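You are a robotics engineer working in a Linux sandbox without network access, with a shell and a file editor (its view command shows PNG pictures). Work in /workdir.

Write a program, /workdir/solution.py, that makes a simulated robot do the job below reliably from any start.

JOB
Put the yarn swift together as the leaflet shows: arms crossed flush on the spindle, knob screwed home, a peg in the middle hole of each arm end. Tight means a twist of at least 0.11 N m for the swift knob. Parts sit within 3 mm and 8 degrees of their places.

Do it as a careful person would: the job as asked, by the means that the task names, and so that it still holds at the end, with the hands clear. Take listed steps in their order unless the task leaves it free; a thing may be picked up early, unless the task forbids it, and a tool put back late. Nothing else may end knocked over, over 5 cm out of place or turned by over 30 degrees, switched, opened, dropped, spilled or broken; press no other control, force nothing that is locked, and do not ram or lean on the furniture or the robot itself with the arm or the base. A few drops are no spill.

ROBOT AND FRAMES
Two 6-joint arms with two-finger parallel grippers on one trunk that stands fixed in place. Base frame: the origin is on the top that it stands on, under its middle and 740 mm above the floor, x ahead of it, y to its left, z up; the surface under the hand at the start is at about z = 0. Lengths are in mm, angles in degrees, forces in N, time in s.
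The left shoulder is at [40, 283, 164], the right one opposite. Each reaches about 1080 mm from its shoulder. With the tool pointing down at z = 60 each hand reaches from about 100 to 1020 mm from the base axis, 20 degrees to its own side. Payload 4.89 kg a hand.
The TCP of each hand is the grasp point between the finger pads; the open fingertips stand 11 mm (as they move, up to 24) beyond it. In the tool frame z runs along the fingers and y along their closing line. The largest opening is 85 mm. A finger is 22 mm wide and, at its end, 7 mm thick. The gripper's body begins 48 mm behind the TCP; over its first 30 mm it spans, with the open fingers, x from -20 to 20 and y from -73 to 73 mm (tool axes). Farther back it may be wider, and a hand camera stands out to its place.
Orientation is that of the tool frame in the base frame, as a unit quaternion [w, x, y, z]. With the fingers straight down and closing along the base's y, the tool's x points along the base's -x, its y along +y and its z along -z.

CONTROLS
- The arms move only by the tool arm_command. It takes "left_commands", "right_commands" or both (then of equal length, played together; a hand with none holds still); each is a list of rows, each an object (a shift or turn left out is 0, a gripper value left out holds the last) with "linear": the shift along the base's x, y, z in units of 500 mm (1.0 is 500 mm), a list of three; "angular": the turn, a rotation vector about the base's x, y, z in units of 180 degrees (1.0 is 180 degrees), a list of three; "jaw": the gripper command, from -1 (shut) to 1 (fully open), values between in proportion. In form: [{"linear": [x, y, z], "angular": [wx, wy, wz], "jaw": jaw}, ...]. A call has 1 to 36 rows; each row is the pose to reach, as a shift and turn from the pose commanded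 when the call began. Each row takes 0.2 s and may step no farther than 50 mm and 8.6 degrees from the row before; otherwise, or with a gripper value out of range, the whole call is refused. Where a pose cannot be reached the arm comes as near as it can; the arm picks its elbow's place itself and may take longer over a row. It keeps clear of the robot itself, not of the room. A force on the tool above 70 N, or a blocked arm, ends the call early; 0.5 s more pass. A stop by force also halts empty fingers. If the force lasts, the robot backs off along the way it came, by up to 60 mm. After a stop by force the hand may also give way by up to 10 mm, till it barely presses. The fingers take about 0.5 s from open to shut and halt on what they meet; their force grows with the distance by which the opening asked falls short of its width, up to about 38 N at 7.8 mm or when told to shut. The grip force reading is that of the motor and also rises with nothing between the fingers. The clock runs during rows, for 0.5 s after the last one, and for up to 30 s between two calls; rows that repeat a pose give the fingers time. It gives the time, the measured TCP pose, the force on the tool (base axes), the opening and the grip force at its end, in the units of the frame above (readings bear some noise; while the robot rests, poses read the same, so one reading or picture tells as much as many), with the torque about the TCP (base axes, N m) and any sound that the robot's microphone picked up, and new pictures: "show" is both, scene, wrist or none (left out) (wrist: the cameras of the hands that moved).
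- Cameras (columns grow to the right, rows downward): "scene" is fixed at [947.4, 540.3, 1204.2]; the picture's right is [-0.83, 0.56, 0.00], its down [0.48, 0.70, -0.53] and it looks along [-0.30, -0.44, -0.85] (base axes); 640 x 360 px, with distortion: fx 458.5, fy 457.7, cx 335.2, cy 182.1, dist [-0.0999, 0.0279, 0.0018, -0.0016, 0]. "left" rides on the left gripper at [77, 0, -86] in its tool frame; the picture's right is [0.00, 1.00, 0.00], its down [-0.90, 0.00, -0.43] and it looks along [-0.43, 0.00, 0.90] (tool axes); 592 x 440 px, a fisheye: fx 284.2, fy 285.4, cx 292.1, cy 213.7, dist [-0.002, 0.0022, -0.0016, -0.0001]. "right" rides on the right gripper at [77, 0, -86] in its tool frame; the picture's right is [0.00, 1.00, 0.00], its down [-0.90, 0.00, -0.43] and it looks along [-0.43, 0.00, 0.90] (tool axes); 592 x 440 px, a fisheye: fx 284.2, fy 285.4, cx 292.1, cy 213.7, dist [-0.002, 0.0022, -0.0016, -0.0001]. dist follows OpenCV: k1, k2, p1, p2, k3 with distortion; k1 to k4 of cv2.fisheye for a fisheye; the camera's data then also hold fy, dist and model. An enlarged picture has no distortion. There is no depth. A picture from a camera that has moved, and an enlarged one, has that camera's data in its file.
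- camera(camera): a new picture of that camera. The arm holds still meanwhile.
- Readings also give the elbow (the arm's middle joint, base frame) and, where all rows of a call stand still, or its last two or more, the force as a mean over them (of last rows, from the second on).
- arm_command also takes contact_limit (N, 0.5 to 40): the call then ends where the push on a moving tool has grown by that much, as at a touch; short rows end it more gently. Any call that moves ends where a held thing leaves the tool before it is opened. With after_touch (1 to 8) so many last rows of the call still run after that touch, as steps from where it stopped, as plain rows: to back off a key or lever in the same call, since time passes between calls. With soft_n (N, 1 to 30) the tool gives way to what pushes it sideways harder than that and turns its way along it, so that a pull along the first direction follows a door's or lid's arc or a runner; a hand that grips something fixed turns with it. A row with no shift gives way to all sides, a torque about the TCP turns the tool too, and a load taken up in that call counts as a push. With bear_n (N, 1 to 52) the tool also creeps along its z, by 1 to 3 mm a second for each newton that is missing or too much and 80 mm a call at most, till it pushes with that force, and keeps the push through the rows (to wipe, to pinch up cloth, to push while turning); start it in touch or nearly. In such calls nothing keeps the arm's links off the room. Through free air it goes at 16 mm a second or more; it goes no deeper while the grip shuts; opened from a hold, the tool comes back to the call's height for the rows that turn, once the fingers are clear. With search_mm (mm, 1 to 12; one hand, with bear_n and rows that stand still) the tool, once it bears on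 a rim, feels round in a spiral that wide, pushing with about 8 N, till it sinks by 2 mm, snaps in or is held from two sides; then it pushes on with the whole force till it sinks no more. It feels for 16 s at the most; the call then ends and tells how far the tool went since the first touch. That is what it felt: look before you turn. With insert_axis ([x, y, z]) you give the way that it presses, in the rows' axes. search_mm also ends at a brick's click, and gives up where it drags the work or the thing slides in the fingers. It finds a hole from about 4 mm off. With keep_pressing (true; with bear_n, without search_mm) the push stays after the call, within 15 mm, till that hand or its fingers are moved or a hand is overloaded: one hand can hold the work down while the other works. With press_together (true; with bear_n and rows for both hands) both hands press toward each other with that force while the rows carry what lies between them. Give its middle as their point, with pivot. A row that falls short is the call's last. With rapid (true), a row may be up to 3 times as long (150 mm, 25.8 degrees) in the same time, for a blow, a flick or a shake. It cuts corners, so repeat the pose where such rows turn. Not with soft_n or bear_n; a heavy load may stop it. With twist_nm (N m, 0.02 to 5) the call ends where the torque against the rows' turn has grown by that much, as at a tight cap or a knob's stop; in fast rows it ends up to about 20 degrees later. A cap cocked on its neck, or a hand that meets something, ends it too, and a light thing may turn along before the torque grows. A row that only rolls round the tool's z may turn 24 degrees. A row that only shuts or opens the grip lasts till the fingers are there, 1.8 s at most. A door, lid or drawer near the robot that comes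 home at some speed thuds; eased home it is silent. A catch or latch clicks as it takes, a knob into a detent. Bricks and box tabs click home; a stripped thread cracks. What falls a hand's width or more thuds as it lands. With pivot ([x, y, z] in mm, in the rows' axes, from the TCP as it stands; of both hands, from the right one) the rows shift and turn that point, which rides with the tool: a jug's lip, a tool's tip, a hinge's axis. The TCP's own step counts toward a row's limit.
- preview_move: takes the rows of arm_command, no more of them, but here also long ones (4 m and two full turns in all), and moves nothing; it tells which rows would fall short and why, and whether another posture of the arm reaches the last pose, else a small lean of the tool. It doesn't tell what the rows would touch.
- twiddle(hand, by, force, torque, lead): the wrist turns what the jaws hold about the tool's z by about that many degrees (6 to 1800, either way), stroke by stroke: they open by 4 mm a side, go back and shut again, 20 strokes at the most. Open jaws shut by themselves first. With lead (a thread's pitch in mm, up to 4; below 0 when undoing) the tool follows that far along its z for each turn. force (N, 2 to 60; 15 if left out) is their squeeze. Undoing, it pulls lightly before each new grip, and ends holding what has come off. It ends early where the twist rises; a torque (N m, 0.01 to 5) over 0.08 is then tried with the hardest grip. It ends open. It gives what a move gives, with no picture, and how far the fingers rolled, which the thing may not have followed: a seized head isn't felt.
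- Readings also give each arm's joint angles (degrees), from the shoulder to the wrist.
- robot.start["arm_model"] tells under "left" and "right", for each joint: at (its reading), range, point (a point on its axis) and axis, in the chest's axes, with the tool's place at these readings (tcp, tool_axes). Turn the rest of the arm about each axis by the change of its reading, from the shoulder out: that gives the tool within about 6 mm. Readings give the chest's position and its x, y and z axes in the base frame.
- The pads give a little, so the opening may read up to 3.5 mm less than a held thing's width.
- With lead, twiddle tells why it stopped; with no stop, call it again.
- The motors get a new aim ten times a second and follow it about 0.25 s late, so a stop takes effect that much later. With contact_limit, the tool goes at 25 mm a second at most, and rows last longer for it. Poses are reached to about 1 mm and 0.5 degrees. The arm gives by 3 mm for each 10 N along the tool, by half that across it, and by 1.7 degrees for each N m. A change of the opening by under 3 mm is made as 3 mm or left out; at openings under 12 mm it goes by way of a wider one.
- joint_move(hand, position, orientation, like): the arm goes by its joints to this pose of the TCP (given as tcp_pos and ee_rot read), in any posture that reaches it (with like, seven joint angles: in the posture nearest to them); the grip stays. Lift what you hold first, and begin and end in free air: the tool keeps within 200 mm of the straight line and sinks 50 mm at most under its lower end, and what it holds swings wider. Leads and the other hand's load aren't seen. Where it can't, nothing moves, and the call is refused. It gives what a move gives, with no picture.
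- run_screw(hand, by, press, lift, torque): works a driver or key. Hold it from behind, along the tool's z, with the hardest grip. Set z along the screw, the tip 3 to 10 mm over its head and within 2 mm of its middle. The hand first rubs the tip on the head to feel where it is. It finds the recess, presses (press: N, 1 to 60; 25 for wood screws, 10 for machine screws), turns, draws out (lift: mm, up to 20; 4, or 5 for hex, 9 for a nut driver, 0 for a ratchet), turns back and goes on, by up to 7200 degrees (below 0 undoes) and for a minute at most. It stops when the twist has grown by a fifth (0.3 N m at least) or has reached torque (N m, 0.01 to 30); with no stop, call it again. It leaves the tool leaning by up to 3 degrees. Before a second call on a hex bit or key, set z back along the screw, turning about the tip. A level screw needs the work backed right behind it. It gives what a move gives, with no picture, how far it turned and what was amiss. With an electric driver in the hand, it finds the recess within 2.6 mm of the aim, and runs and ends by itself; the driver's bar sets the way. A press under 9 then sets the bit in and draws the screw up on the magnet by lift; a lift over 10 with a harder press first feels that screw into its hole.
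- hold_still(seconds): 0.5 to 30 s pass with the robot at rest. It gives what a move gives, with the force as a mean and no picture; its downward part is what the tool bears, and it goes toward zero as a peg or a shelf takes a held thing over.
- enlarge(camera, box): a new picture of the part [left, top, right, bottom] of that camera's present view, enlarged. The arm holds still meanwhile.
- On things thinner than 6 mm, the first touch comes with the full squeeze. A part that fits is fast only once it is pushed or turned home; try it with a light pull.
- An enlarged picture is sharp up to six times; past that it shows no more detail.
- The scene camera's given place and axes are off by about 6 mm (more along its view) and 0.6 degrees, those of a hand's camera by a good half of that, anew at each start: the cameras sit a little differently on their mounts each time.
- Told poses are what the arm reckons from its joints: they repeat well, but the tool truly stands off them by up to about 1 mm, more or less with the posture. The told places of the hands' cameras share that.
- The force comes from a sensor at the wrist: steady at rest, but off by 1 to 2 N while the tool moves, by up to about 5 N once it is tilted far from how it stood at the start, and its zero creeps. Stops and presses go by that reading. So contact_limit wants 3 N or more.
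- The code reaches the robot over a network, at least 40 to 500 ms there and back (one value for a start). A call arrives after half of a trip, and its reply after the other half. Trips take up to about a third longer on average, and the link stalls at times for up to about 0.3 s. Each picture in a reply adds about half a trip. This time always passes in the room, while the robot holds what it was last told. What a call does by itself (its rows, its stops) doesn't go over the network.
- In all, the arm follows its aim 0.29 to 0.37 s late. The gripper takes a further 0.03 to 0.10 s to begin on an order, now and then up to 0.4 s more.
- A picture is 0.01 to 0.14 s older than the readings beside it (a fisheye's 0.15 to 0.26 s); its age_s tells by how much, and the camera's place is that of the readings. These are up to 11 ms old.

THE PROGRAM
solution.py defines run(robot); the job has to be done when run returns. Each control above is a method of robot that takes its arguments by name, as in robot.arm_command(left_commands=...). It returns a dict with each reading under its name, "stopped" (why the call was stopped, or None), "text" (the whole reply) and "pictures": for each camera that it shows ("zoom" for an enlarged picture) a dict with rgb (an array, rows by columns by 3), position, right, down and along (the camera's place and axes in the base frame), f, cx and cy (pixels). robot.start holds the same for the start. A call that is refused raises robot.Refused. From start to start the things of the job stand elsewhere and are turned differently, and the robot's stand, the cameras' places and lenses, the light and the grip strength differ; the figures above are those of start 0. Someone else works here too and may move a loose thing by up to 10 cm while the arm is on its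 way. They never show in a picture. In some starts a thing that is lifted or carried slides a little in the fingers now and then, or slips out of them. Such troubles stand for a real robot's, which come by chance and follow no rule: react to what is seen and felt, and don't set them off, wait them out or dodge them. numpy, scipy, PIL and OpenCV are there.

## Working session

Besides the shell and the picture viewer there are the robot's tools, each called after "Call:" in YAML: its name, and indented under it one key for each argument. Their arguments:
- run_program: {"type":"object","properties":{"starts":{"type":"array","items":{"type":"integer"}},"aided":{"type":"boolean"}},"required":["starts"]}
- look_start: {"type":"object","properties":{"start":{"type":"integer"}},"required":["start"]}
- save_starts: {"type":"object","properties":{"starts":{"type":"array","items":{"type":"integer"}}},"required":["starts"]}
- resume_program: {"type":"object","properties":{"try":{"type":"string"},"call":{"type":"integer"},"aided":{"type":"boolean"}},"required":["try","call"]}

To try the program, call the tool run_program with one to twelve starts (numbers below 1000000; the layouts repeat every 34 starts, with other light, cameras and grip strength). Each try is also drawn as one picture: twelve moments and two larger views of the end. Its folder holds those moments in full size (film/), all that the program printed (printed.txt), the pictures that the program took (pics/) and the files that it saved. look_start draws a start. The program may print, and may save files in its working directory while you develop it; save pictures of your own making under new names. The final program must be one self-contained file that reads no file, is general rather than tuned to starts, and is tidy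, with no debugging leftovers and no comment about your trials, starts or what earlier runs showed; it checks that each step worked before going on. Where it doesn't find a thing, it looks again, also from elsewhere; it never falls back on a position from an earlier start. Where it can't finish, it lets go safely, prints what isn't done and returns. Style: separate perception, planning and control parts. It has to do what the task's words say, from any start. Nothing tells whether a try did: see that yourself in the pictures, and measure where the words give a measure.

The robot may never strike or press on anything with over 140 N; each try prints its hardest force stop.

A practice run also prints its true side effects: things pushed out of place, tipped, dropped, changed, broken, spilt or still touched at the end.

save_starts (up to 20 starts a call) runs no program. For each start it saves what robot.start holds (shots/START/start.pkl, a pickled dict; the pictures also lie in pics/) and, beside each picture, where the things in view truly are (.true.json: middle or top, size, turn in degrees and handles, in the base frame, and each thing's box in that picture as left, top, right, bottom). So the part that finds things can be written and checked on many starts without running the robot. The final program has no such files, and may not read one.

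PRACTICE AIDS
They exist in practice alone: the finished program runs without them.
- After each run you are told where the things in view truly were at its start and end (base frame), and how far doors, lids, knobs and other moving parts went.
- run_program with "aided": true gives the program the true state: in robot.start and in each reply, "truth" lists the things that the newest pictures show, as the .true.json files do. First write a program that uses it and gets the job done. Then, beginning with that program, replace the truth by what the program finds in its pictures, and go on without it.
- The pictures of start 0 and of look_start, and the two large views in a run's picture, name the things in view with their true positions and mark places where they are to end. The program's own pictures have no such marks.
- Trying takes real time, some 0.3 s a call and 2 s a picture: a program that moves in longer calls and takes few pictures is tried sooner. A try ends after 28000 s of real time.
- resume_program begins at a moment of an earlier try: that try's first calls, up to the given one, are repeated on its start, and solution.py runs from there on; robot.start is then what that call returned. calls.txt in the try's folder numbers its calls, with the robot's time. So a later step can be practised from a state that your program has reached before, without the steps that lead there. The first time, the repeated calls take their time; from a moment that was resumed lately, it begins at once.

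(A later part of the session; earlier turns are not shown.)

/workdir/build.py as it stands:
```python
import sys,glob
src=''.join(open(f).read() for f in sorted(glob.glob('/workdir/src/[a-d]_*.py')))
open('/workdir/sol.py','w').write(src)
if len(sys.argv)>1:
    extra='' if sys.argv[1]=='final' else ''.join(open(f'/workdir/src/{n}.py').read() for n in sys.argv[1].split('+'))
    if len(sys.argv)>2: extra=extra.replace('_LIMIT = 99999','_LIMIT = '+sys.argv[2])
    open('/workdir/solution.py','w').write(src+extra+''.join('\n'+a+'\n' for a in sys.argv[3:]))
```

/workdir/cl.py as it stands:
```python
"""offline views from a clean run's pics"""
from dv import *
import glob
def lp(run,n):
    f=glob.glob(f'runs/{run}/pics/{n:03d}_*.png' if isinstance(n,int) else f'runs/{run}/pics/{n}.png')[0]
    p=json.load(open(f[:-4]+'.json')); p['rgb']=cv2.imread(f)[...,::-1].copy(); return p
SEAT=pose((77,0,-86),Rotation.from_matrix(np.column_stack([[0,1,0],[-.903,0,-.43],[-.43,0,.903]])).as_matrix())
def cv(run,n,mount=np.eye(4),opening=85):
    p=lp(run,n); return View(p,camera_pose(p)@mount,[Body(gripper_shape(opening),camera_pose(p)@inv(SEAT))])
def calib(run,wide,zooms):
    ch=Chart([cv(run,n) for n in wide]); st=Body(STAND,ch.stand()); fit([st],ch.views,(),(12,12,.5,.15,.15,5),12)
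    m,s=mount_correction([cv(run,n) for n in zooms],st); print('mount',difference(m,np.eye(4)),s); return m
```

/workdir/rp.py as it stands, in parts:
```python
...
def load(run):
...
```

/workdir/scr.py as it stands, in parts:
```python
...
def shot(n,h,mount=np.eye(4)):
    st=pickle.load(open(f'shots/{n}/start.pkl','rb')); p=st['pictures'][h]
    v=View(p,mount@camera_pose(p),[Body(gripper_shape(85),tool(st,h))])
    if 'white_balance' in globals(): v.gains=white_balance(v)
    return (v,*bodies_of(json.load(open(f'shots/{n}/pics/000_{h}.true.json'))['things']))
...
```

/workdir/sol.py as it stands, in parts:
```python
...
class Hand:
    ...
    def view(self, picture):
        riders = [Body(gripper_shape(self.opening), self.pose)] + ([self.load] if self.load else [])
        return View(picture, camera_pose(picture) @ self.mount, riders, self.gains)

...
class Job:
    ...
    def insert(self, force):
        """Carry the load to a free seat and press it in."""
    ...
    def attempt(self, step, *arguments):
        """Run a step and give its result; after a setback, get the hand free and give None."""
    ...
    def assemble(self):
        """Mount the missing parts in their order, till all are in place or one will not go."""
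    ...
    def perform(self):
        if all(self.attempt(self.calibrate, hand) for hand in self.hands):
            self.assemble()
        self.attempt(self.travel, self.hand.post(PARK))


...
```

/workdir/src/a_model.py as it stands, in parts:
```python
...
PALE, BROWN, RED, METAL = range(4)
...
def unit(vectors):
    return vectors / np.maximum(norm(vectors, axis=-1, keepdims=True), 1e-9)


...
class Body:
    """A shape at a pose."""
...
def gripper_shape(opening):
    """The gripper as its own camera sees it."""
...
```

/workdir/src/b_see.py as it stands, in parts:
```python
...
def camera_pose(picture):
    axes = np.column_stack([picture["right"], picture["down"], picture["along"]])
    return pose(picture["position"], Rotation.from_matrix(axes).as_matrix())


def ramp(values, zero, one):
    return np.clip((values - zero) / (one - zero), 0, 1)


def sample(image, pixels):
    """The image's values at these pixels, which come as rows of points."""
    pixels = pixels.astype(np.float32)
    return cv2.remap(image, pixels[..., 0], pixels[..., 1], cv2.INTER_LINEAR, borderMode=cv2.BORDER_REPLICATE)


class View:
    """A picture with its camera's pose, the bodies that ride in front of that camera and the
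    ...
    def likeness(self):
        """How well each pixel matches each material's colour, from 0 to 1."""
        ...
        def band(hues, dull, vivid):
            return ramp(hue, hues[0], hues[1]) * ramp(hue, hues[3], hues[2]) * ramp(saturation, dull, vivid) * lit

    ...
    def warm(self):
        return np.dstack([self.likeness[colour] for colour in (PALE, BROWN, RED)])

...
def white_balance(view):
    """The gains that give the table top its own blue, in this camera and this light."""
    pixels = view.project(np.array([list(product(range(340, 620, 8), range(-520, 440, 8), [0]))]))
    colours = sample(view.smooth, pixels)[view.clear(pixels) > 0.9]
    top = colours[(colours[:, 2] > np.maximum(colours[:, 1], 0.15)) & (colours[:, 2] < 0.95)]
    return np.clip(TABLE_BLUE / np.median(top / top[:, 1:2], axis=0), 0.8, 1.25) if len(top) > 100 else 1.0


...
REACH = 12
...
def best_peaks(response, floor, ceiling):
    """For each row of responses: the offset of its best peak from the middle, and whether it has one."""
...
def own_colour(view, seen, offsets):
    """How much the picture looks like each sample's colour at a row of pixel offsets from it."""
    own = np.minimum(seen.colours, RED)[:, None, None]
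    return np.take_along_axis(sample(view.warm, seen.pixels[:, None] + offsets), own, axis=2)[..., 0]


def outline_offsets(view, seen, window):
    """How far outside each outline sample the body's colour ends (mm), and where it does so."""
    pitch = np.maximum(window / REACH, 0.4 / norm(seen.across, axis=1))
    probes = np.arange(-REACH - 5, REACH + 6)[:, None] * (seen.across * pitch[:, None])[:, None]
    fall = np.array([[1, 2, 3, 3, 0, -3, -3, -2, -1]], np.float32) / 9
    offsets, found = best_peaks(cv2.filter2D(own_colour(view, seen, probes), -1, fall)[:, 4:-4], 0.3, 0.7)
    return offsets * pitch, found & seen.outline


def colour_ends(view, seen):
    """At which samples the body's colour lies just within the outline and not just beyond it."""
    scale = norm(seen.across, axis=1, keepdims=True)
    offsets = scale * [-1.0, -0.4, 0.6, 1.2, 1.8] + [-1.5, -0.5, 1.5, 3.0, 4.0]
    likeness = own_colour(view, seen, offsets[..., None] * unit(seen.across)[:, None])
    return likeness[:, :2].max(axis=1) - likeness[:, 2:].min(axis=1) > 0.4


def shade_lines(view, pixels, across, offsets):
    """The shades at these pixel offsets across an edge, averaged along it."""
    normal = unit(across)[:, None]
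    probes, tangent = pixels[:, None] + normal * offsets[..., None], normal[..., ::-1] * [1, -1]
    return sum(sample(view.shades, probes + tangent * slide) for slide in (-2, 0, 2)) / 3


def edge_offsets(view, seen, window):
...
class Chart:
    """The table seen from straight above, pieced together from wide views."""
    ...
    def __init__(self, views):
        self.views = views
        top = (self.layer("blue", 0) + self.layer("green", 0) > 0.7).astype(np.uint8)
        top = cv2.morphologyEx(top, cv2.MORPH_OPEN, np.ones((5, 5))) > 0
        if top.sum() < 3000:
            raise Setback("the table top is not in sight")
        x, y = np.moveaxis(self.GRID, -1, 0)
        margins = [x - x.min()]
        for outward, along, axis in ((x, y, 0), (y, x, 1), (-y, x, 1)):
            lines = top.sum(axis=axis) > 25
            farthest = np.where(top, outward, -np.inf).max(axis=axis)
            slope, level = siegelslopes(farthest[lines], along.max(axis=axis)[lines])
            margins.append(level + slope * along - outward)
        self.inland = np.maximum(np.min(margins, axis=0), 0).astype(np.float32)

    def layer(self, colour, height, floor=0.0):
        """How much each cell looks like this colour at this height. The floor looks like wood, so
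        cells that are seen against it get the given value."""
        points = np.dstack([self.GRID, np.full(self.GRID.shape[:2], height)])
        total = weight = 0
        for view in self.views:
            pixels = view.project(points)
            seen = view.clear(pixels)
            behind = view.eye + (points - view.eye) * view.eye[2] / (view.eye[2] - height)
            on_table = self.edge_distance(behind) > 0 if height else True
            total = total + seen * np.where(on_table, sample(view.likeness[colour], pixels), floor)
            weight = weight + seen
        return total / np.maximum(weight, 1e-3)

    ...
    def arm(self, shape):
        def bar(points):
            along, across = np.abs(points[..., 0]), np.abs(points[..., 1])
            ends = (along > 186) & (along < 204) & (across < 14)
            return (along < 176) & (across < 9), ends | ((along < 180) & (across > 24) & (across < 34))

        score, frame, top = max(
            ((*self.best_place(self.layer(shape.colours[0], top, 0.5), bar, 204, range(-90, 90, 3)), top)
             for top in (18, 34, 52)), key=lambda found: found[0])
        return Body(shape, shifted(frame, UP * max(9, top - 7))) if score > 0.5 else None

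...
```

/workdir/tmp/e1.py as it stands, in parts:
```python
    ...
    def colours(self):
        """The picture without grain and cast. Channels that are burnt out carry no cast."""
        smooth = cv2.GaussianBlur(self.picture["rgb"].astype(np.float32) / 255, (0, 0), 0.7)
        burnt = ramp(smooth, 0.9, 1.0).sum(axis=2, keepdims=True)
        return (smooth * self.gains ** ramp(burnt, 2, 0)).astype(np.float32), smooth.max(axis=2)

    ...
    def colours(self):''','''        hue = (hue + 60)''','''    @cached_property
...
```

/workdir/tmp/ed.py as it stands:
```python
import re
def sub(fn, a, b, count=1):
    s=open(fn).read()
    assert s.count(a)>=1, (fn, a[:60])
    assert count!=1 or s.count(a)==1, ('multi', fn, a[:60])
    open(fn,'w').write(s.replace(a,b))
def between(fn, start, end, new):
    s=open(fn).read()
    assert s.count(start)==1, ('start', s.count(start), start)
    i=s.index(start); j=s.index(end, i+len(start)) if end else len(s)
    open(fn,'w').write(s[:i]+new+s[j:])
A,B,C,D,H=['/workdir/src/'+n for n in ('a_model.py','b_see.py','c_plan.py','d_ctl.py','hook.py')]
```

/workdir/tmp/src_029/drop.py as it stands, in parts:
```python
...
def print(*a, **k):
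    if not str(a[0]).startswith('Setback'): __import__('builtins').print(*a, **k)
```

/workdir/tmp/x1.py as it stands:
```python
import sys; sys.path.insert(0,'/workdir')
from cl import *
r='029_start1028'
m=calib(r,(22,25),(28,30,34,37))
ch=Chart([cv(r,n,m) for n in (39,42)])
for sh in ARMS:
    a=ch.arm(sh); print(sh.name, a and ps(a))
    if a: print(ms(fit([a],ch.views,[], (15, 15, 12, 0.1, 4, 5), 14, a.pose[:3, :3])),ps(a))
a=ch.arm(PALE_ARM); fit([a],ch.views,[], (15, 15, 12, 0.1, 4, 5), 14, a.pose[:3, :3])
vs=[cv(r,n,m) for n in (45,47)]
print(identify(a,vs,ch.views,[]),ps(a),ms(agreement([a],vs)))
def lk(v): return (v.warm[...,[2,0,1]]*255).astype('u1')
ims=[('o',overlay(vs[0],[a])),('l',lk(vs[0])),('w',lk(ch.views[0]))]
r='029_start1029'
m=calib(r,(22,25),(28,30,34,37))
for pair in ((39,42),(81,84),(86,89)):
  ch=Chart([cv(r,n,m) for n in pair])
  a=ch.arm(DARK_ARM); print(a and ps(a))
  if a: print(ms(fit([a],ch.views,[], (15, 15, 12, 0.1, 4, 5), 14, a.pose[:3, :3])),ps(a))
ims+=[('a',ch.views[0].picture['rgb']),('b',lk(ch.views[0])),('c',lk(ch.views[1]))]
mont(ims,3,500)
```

```bash
cd /workdir && python3 - <<'E'
import pickle,json
L=pickle.load(open('leaflets.pkl','rb')); print(type(L), list(L.items())[:1] if isinstance(L,dict) else L[:1])
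print([t['name'] for t in json.load(open('shots/2000/pics/000_scene.true.json'))['things']])
E
cat > tmp/x7.py <<'E'
import sys; sys.path.insert(0,'/workdir')
from scr import *
ims=[]
for a in sys.argv[1:]:
    v=shot(int(a[:-1]),'left' if a[-1]=='l' else 'right')[0]
    b=np.clip(v.smooth*np.float32(v.gains)**ramp(ramp(v.smooth,.9,1).sum(2,keepdims=True),2,0),0,1)
    ims.append(np.vstack([b[:280],v.warm[:280,:,[2,0,1]]]))
im=np.vstack([np.hstack(ims[i:i+4]) for i in range(0,len(ims),4)])
cv2.imwrite('tmp/a.png',cv2.resize((im[...,::-1]*255).astype('u1'),None,fx=.66,fy=.66,interpolation=cv2.INTER_AREA))
E
python3 tmp/x7.py 23r 10r 2072l 131r 2071l 2125r 2003l 1028r
```

```text
<class 'dict'> [(0, {'name': 'swift leaflet', 'centre': [201.0, 14.0, 133.0], 'size': [420.0, 193.0, 265.0], 'yaw': 90.0, 'tilt': 0, 'foot_top_z': [0.0, 265.0], 'box': [328, -108, 576, 27]})]
['swift stand', 'pale arm', 'dark arm', 'swift peg', 'swift peg', 'swift peg', 'swift peg', 'swift knob', 'swift arm board', 'swift peg board', 'swift leaflet']
```

View /workdir/tmp/a.png

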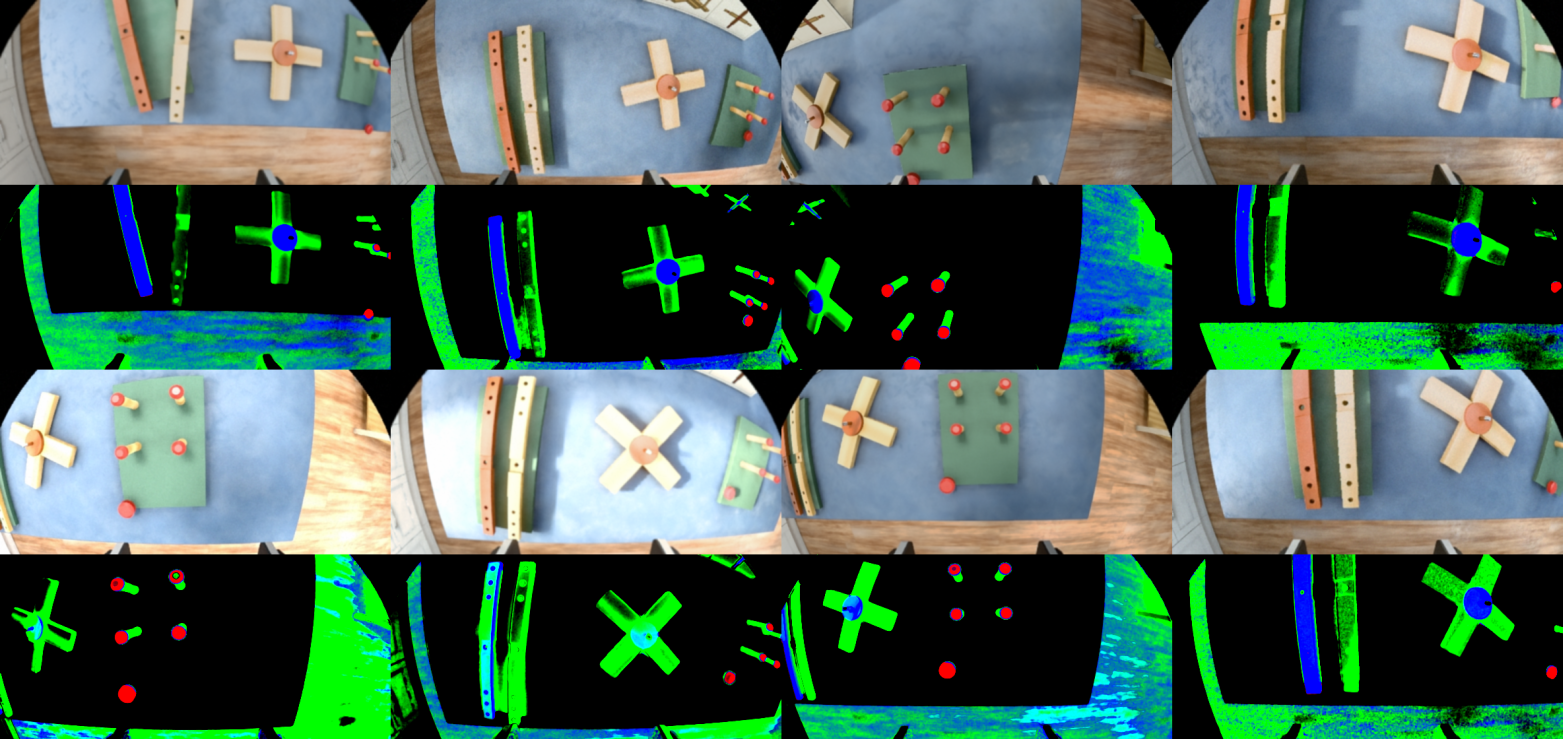

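```bash
cd /workdir && cat > scr5.py <<'E'
from scr import *
import sys
R=pickle.load(open('cols.pkl','rb')); R.pop((2027,'left'))
if not os.path.exists('gains.pkl'): pickle.dump({a:shot(*a)[0].gains for a in R},open('gains.pkl','wb'))
G=pickle.load(open('gains.pkl','rb'))
for power in map(float,sys.argv[1:]):
    T={}
    for a,r in R.items():
        for k,x in r.items():
            if len(x)<30: continue
            v=View.__new__(View); v.smooth=(x[None]/255).astype('f4'); v.gains=G[a]**power
            for name,c in dict(table=('blue',PALE),pale=(PALE,BROWN),brown=(BROWN,PALE,RED),red=(RED,BROWN),green=('green',PALE)).items():
                if name==k:
                    for i,cc in enumerate(c): T.setdefault((k,cc,i),[]).append((v.likeness[cc].mean(),a))
    print('power',power)
    for (k,c,i),L in T.items():
        L=sorted(L,reverse=i>0); print('  ',k,'as',c,np.array([L[int(len(L)*p)][0] for p in (.02,.05,.2)]).round(2),' '.join(f'{a[0]}{a[1][0]}:{x:.2f}' for x,a in L[:5]))
E
cd tmp; cat > e2.py <<'E'
from ed import *
between(B,'''        glare = band(''','''        brown = band(''','''        faint = 0.07 - 0.05 * ramp(value, 0.9, 0.97)
        bleached = band((8, 18, 70, 90), faint, faint + 0.05) * ramp(saturation, 0.32, 0.24) * ramp(value, 0.5, 0.65)
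        pale = np.maximum(band((25, 31, 65, 80), 0.12, 0.2), bleached)
''')
E
cd ..; python3 scr5.py 0; cd tmp; python3 e2.py; cd ..; python3 scr5.py 0.75 1
```

```text
power 0.0
   table as blue [0.85 0.94 0.99] 2003l:0.06 2008l:0.50 2006r:0.57 2082r:0.70 2125r:0.70
   table as 0 [0.01 0.   0.  ] 2014r:0.03 2082r:0.03 2100r:0.02 2106r:0.01 28r:0.01
   pale as 0 [0.75 0.89 0.99] 2022l:0.34 2088r:0.58 136r:0.60 2091r:0.63 2066l:0.65
   pale as 1 [0.13 0.03 0.  ] 2006r:0.48 2008l:0.45 2048r:0.41 2018r:0.37 2034r:0.33
   red as 2 [0.97 0.99 1.  ] 2071l:0.84 2134r:0.89 2025l:0.93 2003l:0.94 9r:0.97
   red as 1 [0.04 0.01 0.  ] 2003l:0.12 1029r:0.08 9r:0.06 2082r:0.05 2117r:0.04
   green as green [0.64 0.78 0.96] 2003l:0.03 2008l:0.26 2006r:0.26 126r:0.45 2125r:0.53
   green as 0 [0.06 0.03 0.01] 131r:0.20 2125r:0.18 2116r:0.14 8r:0.11 2117r:0.10
   brown as 1 [0.99 1.   1.  ] 2125r:0.57 122r:0.88 111r:0.91 2092r:0.98 124r:0.99
   brown as 0 [0.74 0.47 0.16] 124r:0.98 2125r:0.96 122r:0.85 2066r:0.79 2025r:0.74
   brown as 2 [0. 0. 0.] 2018r:0.00 102r:0.00 2137r:0.00 2136r:0.00 2135r:0.00
power 0.75
   table as blue [0.95 0.97 0.99] 2125r:0.72 2125l:0.80 1029r:0.92 2102r:0.92 2104r:0.93
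   table as 0 [0.01 0.   0.  ] 2082r:0.04 2034r:0.02 2014r:0.02 2100r:0.02 2048r:0.02
   pale as 0 [1. 1. 1.] 2071l:0.74 2125l:0.75 2125r:0.79 13r:0.91 122r:0.92
   pale as 1 [0. 0. 0.] 2048r:0.07 2008l:0.06 3l:0.01 2018r:0.01 131l:0.01
   red as 2 [0.97 0.99 1.  ] 2071l:0.84 2134r:0.88 2025l:0.92 9r:0.97 2003l:0.97
   red as 1 [0.04 0.01 0.  ] 9r:0.05 2003l:0.05 1029r:0.04 2117r:0.04 2082r:0.04
   green as green [0.86 0.89 0.97] 131r:0.67 2125r:0.68 2103r:0.76 24r:0.79 2116r:0.79
   green as 0 [0.05 0.03 0.01] 131r:0.20 2125r:0.12 8r:0.11 2116r:0.10 112r:0.10
   brown as 1 [1. 1. 1.] 2125r:0.49 122r:0.85 2006r:0.99 2049r:1.00 124r:1.00
   brown as 0 [0. 0. 0.] 2125r:0.50 122r:0.21 124r:0.05 2072r:0.01 2082r:0.00
   brown as 2 [0. 0. 0.] 2137r:0.00 2136r:0.00 2135r:0.00 2134r:0.00 2133r:0.00
power 1.0
   table as blue [0.94 0.97 0.99] 2125r:0.72 2125l:0.80 2004r:0.91 1029r:0.91 2104r:0.92
   table as 0 [0.01 0.   0.  ] 2082r:0.04 2034r:0.03 2100r:0.02 2014r:0.02 2048r:0.02
   pale as 0 [1. 1. 1.] 2071l:0.74 2125l:0.75 2125r:0.79 13r:0.91 122r:0.92
   pale as 1 [0. 0. 0.] 2048r:0.02 1029r:0.02 131l:0.01 2007r:0.01 2087r:0.01
   red as 2 [0.98 0.99 1.  ] 2071l:0.84 2134r:0.88 2025l:0.91 9r:0.97 2117r:0.98
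   red as 1 [0.03 0.01 0.  ] 9r:0.05 2117r:0.04 2082r:0.03 2049r:0.03 1029r:0.03
   green as green [0.84 0.9  0.97] 131r:0.68 2125r:0.72 2103r:0.78 24r:0.79 2087r:0.81
   green as 0 [0.05 0.03 0.01] 131r:0.20 24r:0.12 8r:0.11 2125r:0.10 112r:0.10
   brown as 1 [1. 1. 1.] 2125r:0.47 122r:0.85 2006r:0.89 2049r:1.00 124r:1.00
   brown as 0 [0.03 0.   0.  ] 2125r:0.52 122r:0.22 124r:0.04 2006r:0.03 2082r:0.03
   brown as 2 [0. 0. 0.] 2137r:0.00 2136r:0.00 2135r:0.00 2134r:0.00 2133r:0.00
```

```bash
cd /workdir && python3 scr4.py && cd tmp && cat > e3.py <<'E'
from ed import *
between(B,'''def outline_offsets(''','''def shade_lines(''','''def outline_offsets(view, seen, window):
    """How far outside each outline sample the body's colour ends (mm), and where it does so. A sunlit
    body tints what lies beside it, fading out gently; there the step in brightness marks its end."""
    pitch = np.maximum(window / REACH, 0.4 / norm(seen.across, axis=1))
    probes = np.arange(-REACH - 5, REACH + 6)[:, None] * (seen.across * pitch[:, None])[:, None]
    colour, shades = own_colour(view, seen, probes), sample(view.shades, seen.pixels[:, None] + probes)
    sharp = ramp(norm(fall(shades), axis=2), 0.3, 1.5)
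    dimming = ramp(fall(np.log(shades.max(axis=2))), 0.05, 0.2) * colour[:, 2:-6]
    offsets, found = best_peaks(fall(colour) * sharp, 0.3, 0.7)
    steps, stepped = best_peaks(dimming * fall(shades.max(axis=2)), 1.0, 3.0)
    return np.where(found, offsets, steps) * pitch, (found | stepped) & seen.outline


def colour_ends(view, seen):
    """At which samples the body's colour lies just within the outline, and ends or dims just beyond it."""
    scale = norm(seen.across, axis=1, keepdims=True)
    offsets = scale * [-1.0, -0.4, 0.6, 1.2, 1.8] + [-1.5, -0.5, 1.5, 3.0, 4.0]
    probes = offsets[..., None] * unit(seen.across)[:, None]
    colour, brightness = own_colour(view, seen, probes), sample(view.brightness, seen.pixels[:, None] + probes)
    colour[:, 2:] *= brightness[:, 2:] > 0.6 * brightness[:, :2].max(axis=1, keepdims=True)
    return colour[:, :2].max(axis=1) - colour[:, 2:].min(axis=1) > 0.4


''')
sub(B,'''def outline_offsets(''','''def fall(rows):
    """By how much the values fall along each row."""
    return cv2.filter2D(rows, -1, np.array([[1, 2, 3, 3, 0, -3, -3, -2, -1]], np.float32) / 9)[:, 4:-4]


def outline_offsets(''')
E
python3 e3.py; cd ..; python3 scr4.py
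```

```text
stand 272 err [0.29 0.56 0.88] o [0.95 0.96 0.99] e [0.96 0.97 0.99] unbelieved 0 2125r:0.5/0.81/0.96 23l:0.2/0.91/0.96 2129l:1.1/0.95/0.93 20l:0.3/0.95/0.97 2068l:0.5/0.95/0.97
pale arm 214 err [0.44 0.81 1.98] o [0.81 0.83 0.86] e [0.81 0.88 0.98] unbelieved 1 2125r:4.8/0.51/0.69 132r:0.7/0.88/0.81 2104r:1.3/0.86/0.86 127r:0.2/0.81/0.92 2002r:2.1/0.87/0.87
dark arm 212 err [0.38 0.83 1.75] o [0.75 0.82 0.9 ] e [0.71 0.94 0.99] unbelieved 0 2039r:1.0/0.61/0.69 33r:1.3/0.63/0.70 2107r:1.7/0.76/0.71 2073r:1.5/0.76/0.72 135r:1.4/0.77/0.74
knob 230 err [0.36 1.02 1.75] o [0.93 0.96 0.97] e [0.77 0.82 0.92] unbelieved 0 122l:0.4/0.97/0.71 131l:0.7/0.96/0.72 2069l:1.6/0.96/0.77 2091l:0.1/0.97/0.77 128l:0.3/0.97/0.78
peg 167 err [0.37 0.71 0.88] o [0.57 0.59 0.84] e [0.88 0.91 0.98] unbelieved 3 2045l:0.8/0.58/0.89 2099l:0.8/0.57/0.92 2096l:0.2/0.59/0.90 121l:0.2/0.61/0.88 2093l:0.3/0.59/0.91
stand 272 err [0.3  0.57 0.87] o [0.96 0.96 0.99] e [0.96 0.97 0.99] unbelieved 0 2125r:0.5/0.81/0.95 23l:0.3/0.91/0.96 2129l:1.1/0.96/0.93 2068l:0.5/0.96/0.97 2028l:0.2/0.96/0.97
pale arm 214 err [0.43 0.81 1.61] o [0.92 0.96 0.98] e [0.82 0.88 0.98] unbelieved 0 2109r:0.6/0.97/0.81 132r:0.7/0.97/0.81 1r:2.3/0.98/0.82 2002r:1.5/0.97/0.83 2070r:0.6/0.98/0.84
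dark arm 212 err [0.37 0.85 1.97] o [0.76 0.87 0.95] e [0.72 0.94 0.99] unbelieved 0 2039r:0.9/0.63/0.69 33r:3.1/0.71/0.64 2107r:1.6/0.77/0.72 2073r:1.5/0.78/0.72 101r:2.1/0.76/0.75
knob 230 err [0.36 1.02 1.75] o [0.93 0.96 0.97] e [0.77 0.82 0.92] unbelieved 0 131l:0.7/0.96/0.72 122l:0.3/0.97/0.74 2069l:1.6/0.96/0.77 2091l:0.1/0.97/0.77 2103l:1.6/0.96/0.79
peg 167 err [0.36 0.71 0.88] o [0.57 0.59 0.84] e [0.89 0.91 0.98] unbelieved 3 2045l:0.8/0.58/0.89 2087l:0.1/0.59/0.89 2093l:0.3/0.59/0.90 136l:0.2/0.60/0.89 121l:0.2/0.61/0.88
```

```bash
cd /workdir/tmp && cat > e4.py <<'E'
from ed import *
between(B,'''        x, y = np.moveaxis(self.GRID, -1, 0)
        margins''','''        points = np.dstack([self.GRID''','''        x, y = np.moveaxis(self.GRID, -1, 0)
        columns, rows = top.sum(axis=0) > 25, top.sum(axis=1) > 25
        slope, level = siegelslopes(np.where(top, x, 0).max(axis=0)[columns], y[0, columns])
        margins = [x - x.min(), level + slope * y - x]
        for outward in (y + slope * x, -y - slope * x):
            margins.append(np.percentile(np.where(top, outward, -np.inf).max(axis=1)[rows], 85) - outward)
        self.inland = np.maximum(np.min(margins, axis=0), 0).astype(np.float32)

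    def layer(self, colour, height, floor=0.0):
        """How much each cell looks like this colour at this height. The floor looks like wood, so
        cells that are seen against it count only by the given share."""
''')
sub(B,'''seen * np.where(on_table, sample(view.likeness[colour], pixels), floor)''','''seen * np.where(on_table, 1.0, floor) * sample(view.likeness[colour], pixels)''')
sub(B,'''self.layer(shape.colours[0], top, 0.5)''','''self.layer(shape.colours[0], top, 0.6)''')
sub(D,'''        if all(self.attempt(self.calibrate, hand) for hand in self.hands):
            self.assemble()
''','''        """Assemble the swift with the hands whose cameras can be relied on."""
        self.hands = [hand for hand in self.hands if self.attempt(self.calibrate, hand)]
        if self.hands:
            self.assemble()
''')
sub('/workdir/cl.py','''    p=lp(run,n); return View(p,camera_pose(p)@mount,[Body(gripper_shape(opening),camera_pose(p)@inv(SEAT))])''','''    p=lp(run,n); v=View(p,camera_pose(p)@mount,[Body(gripper_shape(opening),camera_pose(p)@inv(SEAT))])
    if not str(n).startswith('000'): v.gains=wb(run,side or ('left' if 'left' in str(n) else 'right'))
    return v
@lru_cache(None)
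def wb(run,side): return white_balance(cv(run,'000_'+side))''')
sub('/workdir/cl.py','opening=85):','opening=85,side=None):')
E
python3 e4.py; cd ..; python3 tmp/x1.py; cat > tmp/x8.py <<'E'
import sys; sys.path.insert(0,'/workdir')
from cl import *
def pairs(r):
    for h in ('left','right'):
        L=[f.split('/')[-1][:-5] for f in sorted(glob.glob(f'runs/{r}/pics/*_{h}.json')) if json.load(open(f))['position'][2]>450 and '000_' not in f]
        yield from zip(L[::2],L[1::2])
for r in sorted(glob.glob(f'runs/{sys.argv[1]}_*')):
    r=r[5:]; O=[]
    for p in pairs(r):
        try: ch=Chart([cv(r,n) for n in p])
        except Setback: print('  none',p); continue
        i=int((480-160)/4); ys=ch.GRID[i,ch.inland[i]>0,1]; xs=ch.GRID[ch.inland[:,195]>0,195,0]
        O.append((ys.min(),ys.max(),xs.max()))
    O=np.array(O); print(r,len(O),[np.percentile(O[:,k],[0,50,100]).astype(int).tolist() for k in range(3)])
E
python3 tmp/x8.py 029
```

```text
mount [-4.47  0.44  2.35 -0.13 -0.19 -0.21] 0.24933349862553011
pale arm [ 504. -208.   27.] h3.0 tilt[0. 0.]
(o0.98 e0.95 n1228) [ 503.2  -207.35   28.67] h2.2 tilt[-0.   0.1]
dark arm [ 512. -280.   11.] h3.0 tilt[0. 0.]
(o0.96 e0.98 n1144) [ 506.23 -277.47   27.09] h2.2 tilt[-0.   0.1]
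True [ 504.19 -206.4    27.03] h2.2 tilt[-0.3 -0. ] (o0.99 e0.90 n914)
mount [-0.61  3.58  2.02  0.29  0.12  0.36] 0.20493227219762253
[ 448. -472.   27.] h3.0 tilt[0. 0.]
(o0.96 e0.98 n1184) [ 445.01 -479.02   26.3 ] h2.7 tilt[ 0.  -0.2]
[ 448. -472.   27.] h3.0 tilt[0. 0.]
(o0.95 e0.99 n1184) [ 445.22 -478.94   26.3 ] h2.7 tilt[ 0. -0.]
[ 460. -484.   11.] h0.0 tilt[0. 0.]
(o0.94 e0.99 n905) [ 445.84 -479.44   24.8 ] h2.6 tilt[-0.   0.1]
029_start1020 11 [[-628, -620, -620], [548, 552, 552], [708, 708, 716]]
029_start1021 12 [[-628, -616, -616], [552, 556, 560], [716, 716, 720]]
029_start1022 11 [[-632, -628, -628], [556, 556, 560], [716, 716, 728]]
029_start1024 11 [[-672, -668, -668], [492, 500, 500], [664, 664, 668]]
029_start1026 11 [[-640, -640, -624], [548, 552, 552], [716, 716, 720]]
029_start1027 13 [[-676, -676, -672], [492, 492, 504], [664, 664, 672]]
029_start1028 33 [[-532, -532, -520], [656, 660, 664], [712, 712, 720]]
029_start1029 23 [[-640, -484, -480], [492, 504, 504], [664, 668, 668]]
029_start1030 12 [[-680, -678, -672], [496, 510, 512], [712, 716, 720]]
029_start1031 11 [[-628, -628, -624], [548, 552, 560], [708, 712, 720]]
029_start1032 16 [[-632, -632, -624], [548, 548, 552], [716, 724, 724]]
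029_start1034 11 [[-628, -624, -620], [552, 556, 560], [716, 716, 720]]
```

```bash
cd /workdir && python3 build.py hook 1100 && cat sm.py seg.sh
```

```text
import sys,glob,re
for d in sorted(glob.glob(f'runs/{sys.argv[1]}*')):
    out=[];n=0;last=None
    for l in open(d+'/trace.txt'):
        l=l.rstrip()
        m=re.match(r'#(\d+)',l)
        if m: n=m[1]
        if l.startswith('> mount'): out.append(f'[{n}]{l[8:12]}')
        elif l.startswith('!'):
            t=l.split(': ',1)[1][:60]
            if t!=last: out.append(f'!{n} {t};')
            last=t
        elif l.startswith('> put_down'): out.append(f'put{n}')
        elif l.startswith('> drag'): out.append(f'drag{n}')
        elif l.startswith('> turn_cross'): out.append(f'turn{n}')
        elif 'leaflet_drift' in l: out.append('drift'+l.split(':')[1])
        elif l.startswith('DROP'): pass
        elif 'plan_push' in l: out.append(f'push{n}')
        elif 'went' in l: out.append('S' if 'sank' in l else 's')
        if m: last=None
    print(d[5:],' '.join(out))
#!/bin/bash
# seg.sh run from to : trace between calls
awk -v a=$2 -v b=$3 '/^#/{n=substr($1,2)+0} n>=a&&n<=b' runs/$1/trace.txt | grep -v -E '^#[0-9]+ (camera|enlarge)|^> watch_load' | sed 's/np.float64//g; s/array//g; s/  */ /g' | cut -c1-${4:-170}
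```

Call:
run_program:
  starts: [2027,2022,2071,2125,2066,2006,2003,2008,1028,1029,23,2111]
  aided: true

```text
start 2027: the program ran to its end; ended at 742 s after 350 calls; force stops 0; side effects: none; picture: runs/037_start2027/film.png
truly, at the start (base frame, mm): swift stand middle [549.0, -17.0, 31.0], turned 117.0 degrees; pale arm middle [481.0, -269.0, 27.0], turned 20.0 degrees; dark arm middle [507.0, -358.0, 27.0], turned -161.0 degrees; swift peg middle [431.0, 202.0, 55.0], turned 87.0 degrees; swift peg middle [436.0, 282.0, 55.0], turned 87.0 degrees; swift peg middle [506.0, 198.0, 55.0], turned 87.0 degrees; swift peg middle [511.0, 277.0, 55.0], turned 87.0 degrees; swift knob middle [577.0, 206.0, 30.0], turned 114.0 degrees; swift peg board middle [509.0, 237.0, 9.0], turned 87.0 degrees; swift arm board middle [496.0, -325.0, 9.0], turned 109.0 degrees
truly, at the end (base frame, mm): swift stand middle [548.0, -19.0, 31.0], turned 117.0 degrees; pale arm middle [548.0, -19.0, 41.0], turned 27.0 degrees; dark arm middle [548.0, -19.0, 41.0], turned 117.0 degrees; swift peg middle [666.0, 42.0, 87.0], turned 154.0 degrees; swift peg middle [488.0, 100.0, 87.0], turned 74.0 degrees; swift peg middle [607.0, -139.0, 87.0], turned 73.0 degrees; swift peg middle [429.0, -80.0, 87.0], turned 174.0 degrees; swift knob middle [548.0, -19.0, 63.0], turned -110.0 degrees
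the table top is not in sight
the table top is not in sight
the stand is not in sight
the stand is not in sight
Setback: the left camera could not be set by the stand
The swift is put together.
real 1022s cpu 70s calls 351

start 2022: the program ran to its end; ended at 784 s after 354 calls; force stops 0; side effects: none; picture: runs/037_start2022/film.png
truly, at the start (base frame, mm): swift stand middle [506.0, -34.0, 31.0], turned 154.0 degrees; pale arm middle [508.0, -325.0, 27.0], turned 174.0 degrees; dark arm middle [501.0, -395.0, 27.0], turned 174.0 degrees; swift peg middle [453.0, 213.0, 55.0], turned 90.0 degrees; swift peg middle [454.0, 293.0, 55.0], turned 90.0 degrees; swift peg middle [528.0, 212.0, 55.0], turned 90.0 degrees; swift peg middle [529.0, 292.0, 55.0], turned 90.0 degrees; swift knob middle [610.0, 331.0, 30.0], turned 145.0 degrees; swift arm board middle [504.0, -360.0, 9.0], turned 84.0 degrees; swift peg board middle [529.0, 252.0, 9.0], turned 90.0 degrees; swift leaflet middle [205.0, 34.0, 133.0], turned 93.0 degrees
truly, at the end (base frame, mm): swift stand middle [505.0, -34.0, 31.0], turned 153.0 degrees; pale arm middle [504.0, -35.0, 41.0], turned 153.0 degrees; dark arm middle [504.0, -34.0, 41.0], turned -116.0 degrees; swift peg middle [563.0, 85.0, 87.0], turned 83.0 degrees; swift peg middle [624.0, -95.0, 87.0], turned 103.0 degrees; swift peg middle [446.0, -154.0, 87.0], turned 83.0 degrees; swift peg middle [385.0, 25.0, 87.0], turned 154.0 degrees; swift knob middle [505.0, -34.0, 63.0], turned -81.0 degrees
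The swift is put together.
real 1073s cpu 71s calls 355

start 2071: the program ran to its end; ended at 739 s after 358 calls; force stops 0; side effects: none; picture: runs/037_start2071/film.png
truly, at the start (base frame, mm): swift stand middle [470.0, -29.0, 31.0], turned 154.0 degrees; pale arm middle [519.0, -254.0, 27.0], turned 179.0 degrees; dark arm middle [518.0, -324.0, 27.0], turned 179.0 degrees; swift peg middle [436.0, 214.0, 55.0], turned 92.0 degrees; swift peg middle [433.0, 294.0, 55.0], turned 92.0 degrees; swift peg middle [511.0, 216.0, 55.0], turned 92.0 degrees; swift peg middle [508.0, 296.0, 55.0], turned 92.0 degrees; swift knob middle [626.0, 188.0, 30.0], turned -98.0 degrees; swift peg board middle [509.0, 256.0, 9.0], turned 92.0 degrees; swift arm board middle [518.0, -289.0, 9.0], turned 89.0 degrees
truly, at the end (base frame, mm): swift stand middle [469.0, -30.0, 31.0], turned 153.0 degrees; pale arm middle [470.0, -30.0, 41.0], turned 153.0 degrees; dark arm middle [469.0, -30.0, 41.0], turned -117.0 degrees; swift peg middle [409.0, -149.0, 87.0], turned 75.0 degrees; swift peg middle [530.0, 90.0, 87.0], turned 65.0 degrees; swift peg middle [350.0, 30.0, 87.0], turned 156.0 degrees; swift peg middle [589.0, -90.0, 87.0], turned -25.0 degrees; swift knob middle [469.0, -30.0, 63.0], turned -13.0 degrees
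The swift is put together.
real 1026s cpu 71s calls 359

start 2125: the program ran to its end; ended at 762 s after 355 calls; force stops 0; side effects: none; picture: runs/037_start2125/film.png
truly, at the start (base frame, mm): swift stand middle [489.0, -88.0, 31.0], turned 50.0 degrees; pale arm middle [520.0, -345.0, 27.0], turned 170.0 degrees; dark arm middle [507.0, -414.0, 27.0], turned 170.0 degrees; swift peg middle [418.0, 216.0, 55.0], turned 83.0 degrees; swift peg middle [428.0, 295.0, 55.0], turned 83.0 degrees; swift peg middle [492.0, 207.0, 55.0], turned 83.0 degrees; swift peg middle [502.0, 286.0, 55.0], turned 83.0 degrees; swift knob middle [571.0, 167.0, 30.0], turned 78.0 degrees; swift peg board middle [497.0, 247.0, 9.0], turned 83.0 degrees; swift arm board middle [513.0, -380.0, 9.0], turned 80.0 degrees; swift leaflet middle [192.0, 30.0, 133.0], turned 86.0 degrees
truly, at the end (base frame, mm): swift stand middle [487.0, -86.0, 31.0], turned 50.0 degrees; pale arm middle [487.0, -86.0, 41.0], turned 144.0 degrees; dark arm middle [487.0, -86.0, 41.0], turned -126.0 degrees; swift peg middle [566.0, 21.0, 87.0], turned 68.0 degrees; swift peg middle [595.0, -165.0, 87.0], turned 65.0 degrees; swift peg middle [408.0, -194.0, 87.0], turned 66.0 degrees; swift peg middle [379.0, -7.0, 87.0], turned 137.0 degrees; swift knob middle [487.0, -86.0, 63.0], turned 177.0 degrees
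The swift is put together.
real 1059s cpu 80s calls 356

start 2066: the program ran to its end; ended at 869 s after 409 calls; force stops 0; side effects: none; picture: runs/037_start2066/film.png
truly, at the start (base frame, mm): swift stand middle [465.0, 18.0, 31.0], turned 176.0 degrees; pale arm middle [490.0, -236.0, 27.0], turned 177.0 degrees; dark arm middle [526.0, -304.0, 27.0], turned 2.0 degrees; swift peg middle [414.0, 286.0, 55.0], turned 97.0 degrees; swift peg middle [404.0, 366.0, 55.0], turned 97.0 degrees; swift peg middle [488.0, 296.0, 55.0], turned 97.0 degrees; swift peg middle [478.0, 375.0, 55.0], turned 97.0 degrees; swift knob middle [642.0, 396.0, 12.0], turned -77.0 degrees; swift peg board middle [483.0, 336.0, 9.0], turned 97.0 degrees; swift arm board middle [488.0, -271.0, 9.0], turned 87.0 degrees; swift leaflet middle [190.0, -7.0, 133.0], turned 91.0 degrees
truly, at the end (base frame, mm): swift stand middle [465.0, 19.0, 31.0], turned 176.0 degrees; pale arm middle [465.0, 19.0, 41.0], turned 177.0 degrees; dark arm middle [465.0, 19.0, 41.0], turned 88.0 degrees; swift peg middle [459.0, -115.0, 87.0], turned 95.0 degrees; swift peg middle [599.0, 13.0, 87.0], turned -5.0 degrees; swift peg middle [332.0, 25.0, 87.0], turned 4.0 degrees; swift peg middle [471.0, 152.0, 87.0], turned 76.0 degrees; swift knob middle [465.0, 19.0, 63.0], turned 141.0 degrees
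Setback: the knob is no longer where it was
The swift is put together.
real 1178s cpu 134s calls 410

start 2006: the program ran to its end; ended at 699 s after 349 calls; force stops 0; side effects: none; picture: runs/037_start2006/film.png
truly, at the start (base frame, mm): swift stand middle [483.0, -63.0, 31.0], turned -79.0 degrees; pale arm middle [494.0, -302.0, 27.0], turned 173.0 degrees; dark arm middle [494.0, -431.0, 22.0], turned 2.0 degrees; swift peg middle [436.0, 209.0, 55.0], turned 100.0 degrees; swift peg middle [423.0, 287.0, 55.0], turned 100.0 degrees; swift peg middle [510.0, 221.0, 55.0], turned 100.0 degrees; swift peg middle [497.0, 300.0, 55.0], turned 100.0 degrees; swift knob middle [612.0, 253.0, 30.0], turned 134.0 degrees; swift arm board middle [490.0, -337.0, 9.0], turned 83.0 degrees; swift peg board middle [503.0, 260.0, 9.0], turned 100.0 degrees
truly, at the end (base frame, mm): swift stand middle [481.0, -63.0, 31.0], turned -80.0 degrees; pale arm middle [481.0, -63.0, 41.0], turned -169.0 degrees; dark arm middle [481.0, -63.0, 41.0], turned -79.0 degrees; swift peg middle [508.0, -194.0, 87.0], turned 141.0 degrees; swift peg middle [612.0, -37.0, 87.0], turned 20.0 degrees; swift peg middle [350.0, -88.0, 87.0], turned 41.0 degrees; swift peg middle [455.0, 68.0, 87.0], turned 111.0 degrees; swift knob middle [481.0, -63.0, 63.0], turned -176.0 degrees
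The swift is put together.
real 1008s cpu 73s calls 350

start 2003: the program ran to its end; ended at 688 s after 362 calls; force stops 0; side effects: none; picture: runs/037_start2003/film.png
truly, at the start (base frame, mm): swift stand middle [470.0, -29.0, 31.0], turned 154.0 degrees; pale arm middle [519.0, -254.0, 27.0], turned 179.0 degrees; dark arm middle [518.0, -324.0, 27.0], turned 179.0 degrees; swift peg middle [436.0, 214.0, 55.0], turned 92.0 degrees; swift peg middle [433.0, 294.0, 55.0], turned 92.0 degrees; swift peg middle [511.0, 216.0, 55.0], turned 92.0 degrees; swift peg middle [508.0, 296.0, 55.0], turned 92.0 degrees; swift knob middle [626.0, 188.0, 30.0], turned -98.0 degrees; swift arm board middle [518.0, -289.0, 9.0], turned 89.0 degrees; swift peg board middle [509.0, 256.0, 9.0], turned 92.0 degrees; swift leaflet middle [176.0, -4.0, 133.0], turned 96.0 degrees
truly, at the end (base frame, mm): swift stand middle [468.0, -25.0, 31.0], turned 153.0 degrees; pale arm middle [468.0, -25.0, 41.0], turned 153.0 degrees; dark arm middle [468.0, -25.0, 41.0], turned -117.0 degrees; swift peg middle [407.0, -144.0, 87.0], turned 85.0 degrees; swift peg middle [349.0, 35.0, 87.0], turned 156.0 degrees; swift peg middle [587.0, -86.0, 87.0], turned 165.0 degrees; swift peg middle [529.0, 94.0, 87.0], turned 65.0 degrees; swift knob middle [468.0, -25.0, 63.0], turned -6.0 degrees
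Setback: the dark arm slipped out of the fingers
The swift is put together.
real 980s cpu 78s calls 363

start 2008: the program ran to its end; ended at 1093 s after 483 calls; force stops 0; side effects: none; picture: runs/037_start2008/film.png
truly, at the start (base frame, mm): swift stand middle [457.0, -5.0, 31.0], turned -25.0 degrees; pale arm middle [486.0, -290.0, 27.0], turned -179.0 degrees; dark arm middle [488.0, -360.0, 27.0], turned -179.0 degrees; swift peg middle [432.0, 215.0, 55.0], turned 91.0 degrees; swift peg middle [430.0, 295.0, 55.0], turned 91.0 degrees; swift peg middle [507.0, 217.0, 55.0], turned 91.0 degrees; swift peg middle [505.0, 297.0, 55.0], turned 91.0 degrees; swift knob middle [578.0, 326.0, 30.0], turned -17.0 degrees; swift arm board middle [487.0, -325.0, 9.0], turned 91.0 degrees; swift peg board middle [506.0, 257.0, 9.0], turned 91.0 degrees; swift leaflet middle [179.0, -32.0, 133.0], turned 85.0 degrees
truly, at the end (base frame, mm): swift stand middle [459.0, -3.0, 31.0], turned -25.0 degrees; pale arm middle [459.0, -3.0, 41.0], turned 167.0 degrees; dark arm middle [459.0, -3.0, 41.0], turned -103.0 degrees; swift peg middle [428.0, -133.0, 87.0], turned 87.0 degrees; swift peg middle [489.0, 127.0, 87.0], turned -107.0 degrees; swift peg middle [330.0, 28.0, 87.0], turned -143.0 degrees; swift peg middle [590.0, -33.0, 87.0], turned 51.0 degrees; swift knob middle [459.0, -3.0, 63.0], turned -130.0 degrees
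Setback: the peg does not sit home
Setback: the peg does not sit home
Setback: the peg does not come to stand over its seat
Setback: the arms cannot be turned
The swift is put together.
real 1447s cpu 131s calls 484

start 1028: the program ran to its end; ended at 740 s after 348 calls; force stops 0; side effects: none; picture: runs/037_start1028/film.png
truly, at the start (base frame, mm): swift stand middle [509.0, 29.0, 31.0], turned -113.0 degrees; pale arm middle [504.0, -206.0, 27.0], turned -178.0 degrees; dark arm middle [507.0, -276.0, 27.0], turned -178.0 degrees; swift peg middle [435.0, 322.0, 55.0], turned 78.0 degrees; swift peg middle [452.0, 400.0, 55.0], turned 78.0 degrees; swift peg middle [509.0, 306.0, 55.0], turned 78.0 degrees; swift peg middle [525.0, 385.0, 55.0], turned 78.0 degrees; swift knob middle [623.0, 310.0, 30.0], turned -153.0 degrees; swift arm board middle [505.0, -241.0, 9.0], turned 92.0 degrees; swift peg board middle [517.0, 346.0, 9.0], turned 78.0 degrees
truly, at the end (base frame, mm): swift stand middle [510.0, 30.0, 31.0], turned -114.0 degrees; pale arm middle [510.0, 30.0, 41.0], turned -113.0 degrees; dark arm middle [510.0, 30.0, 41.0], turned 157.0 degrees; swift peg middle [633.0, -22.0, 87.0], turned 145.0 degrees; swift peg middle [562.0, 153.0, 87.0], turned 46.0 degrees; swift peg middle [457.0, -93.0, 87.0], turned 55.0 degrees; swift peg middle [386.0, 82.0, 87.0], turned 125.0 degrees; swift knob middle [510.0, 30.0, 63.0], turned -76.0 degrees
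The swift is put together.
real 1012s cpu 62s calls 349

start 1029: the program ran to its end; ended at 693 s after 350 calls; force stops 0; side effects: none; picture: runs/037_start1029/film.png
truly, at the start (base frame, mm): swift stand middle [521.0, -69.0, 31.0], turned 9.0 degrees; pale arm middle [454.0, -389.0, 27.0], turned 176.0 degrees; dark arm middle [447.0, -477.0, 27.0], turned -177.0 degrees; swift peg middle [384.0, 141.0, 55.0], turned 104.0 degrees; swift peg middle [365.0, 219.0, 55.0], turned 104.0 degrees; swift peg middle [457.0, 159.0, 55.0], turned 104.0 degrees; swift peg middle [438.0, 237.0, 55.0], turned 104.0 degrees; swift knob middle [524.0, 165.0, 30.0], turned -73.0 degrees; swift leaflet middle [173.0, -110.0, 133.0], turned 90.0 degrees; swift peg board middle [447.0, 198.0, 9.0], turned 104.0 degrees; swift arm board middle [452.0, -424.0, 9.0], turned 86.0 degrees
truly, at the end (base frame, mm): swift stand middle [520.0, -68.0, 31.0], turned 9.0 degrees; pale arm middle [520.0, -68.0, 41.0], turned -172.0 degrees; dark arm middle [520.0, -68.0, 41.0], turned 98.0 degrees; swift peg middle [652.0, -49.0, 87.0], turned 42.0 degrees; swift peg middle [502.0, 64.0, 87.0], turned 122.0 degrees; swift peg middle [538.0, -201.0, 87.0], turned 122.0 degrees; swift peg middle [388.0, -87.0, 87.0], turned 18.0 degrees; swift knob middle [520.0, -68.0, 63.0], turned 0.0 degrees
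The swift is put together.
real 960s cpu 74s calls 351 ['0.0] the right upper arm leant on something, up to 4 N chest']

start 23: the program ran to its end; ended at 748 s after 367 calls; force stops 0; side effects: none; picture: runs/037_start23/film.png
truly, at the start (base frame, mm): swift stand middle [496.0, -16.0, 31.0], turned 3.0 degrees; pale arm middle [480.0, -237.0, 27.0], turned -5.0 degrees; dark arm middle [457.0, -353.0, 27.0], turned -169.0 degrees; swift peg middle [390.0, 229.0, 55.0], turned 87.0 degrees; swift peg middle [394.0, 309.0, 55.0], turned 87.0 degrees; swift peg middle [465.0, 226.0, 55.0], turned 87.0 degrees; swift peg middle [468.0, 306.0, 55.0], turned 87.0 degrees; swift knob middle [669.0, 371.0, 12.0], turned -65.0 degrees; swift peg board middle [467.0, 266.0, 9.0], turned 87.0 degrees; swift arm board middle [450.0, -319.0, 9.0], turned 101.0 degrees; swift leaflet middle [183.0, 39.0, 133.0], turned 93.0 degrees
truly, at the end (base frame, mm): swift stand middle [496.0, -17.0, 31.0], turned 3.0 degrees; pale arm middle [496.0, -17.0, 41.0], turned 3.0 degrees; dark arm middle [496.0, -17.0, 41.0], turned -87.0 degrees; swift peg middle [363.0, -23.0, 87.0], turned 0.0 degrees; swift peg middle [630.0, -10.0, 87.0], turned 121.0 degrees; swift peg middle [503.0, -150.0, 87.0], turned 101.0 degrees; swift peg middle [489.0, 117.0, 87.0], turned 61.0 degrees; swift knob middle [496.0, -17.0, 63.0], turned 37.0 degrees
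The swift is put together.
real 1046s cpu 91s calls 368

start 2111: the program ran to its end; ended at 802 s after 382 calls; force stops 0; side effects: none; picture: runs/037_start2111/film.png
truly, at the start (base frame, mm): swift stand middle [529.0, -106.0, 31.0], turned -133.0 degrees; pale arm middle [493.0, -384.0, 27.0], turned -172.0 degrees; dark arm middle [502.0, -487.0, 27.0], turned -6.0 degrees; swift peg middle [428.0, 176.0, 55.0], turned 75.0 degrees; swift peg middle [448.0, 254.0, 55.0], turned 75.0 degrees; swift peg middle [500.0, 157.0, 55.0], turned 75.0 degrees; swift peg middle [521.0, 235.0, 55.0], turned 75.0 degrees; swift knob middle [635.0, 237.0, 30.0], turned 3.0 degrees; swift peg board middle [510.0, 196.0, 9.0], turned 75.0 degrees; swift arm board middle [498.0, -419.0, 9.0], turned 98.0 degrees
truly, at the end (base frame, mm): swift stand middle [529.0, -104.0, 31.0], turned -133.0 degrees; pale arm middle [529.0, -104.0, 41.0], turned -135.0 degrees; dark arm middle [529.0, -104.0, 41.0], turned -45.0 degrees; swift peg middle [623.0, -9.0, 87.0], turned 51.0 degrees; swift peg middle [624.0, -198.0, 87.0], turned 60.0 degrees; swift peg middle [435.0, -199.0, 87.0], turned 26.0 degrees; swift peg middle [434.0, -11.0, 87.0], turned 121.0 degrees; swift knob middle [529.0, -104.0, 63.0], turned 157.0 degrees
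The swift is put together.
real 1059s cpu 78s calls 383
```

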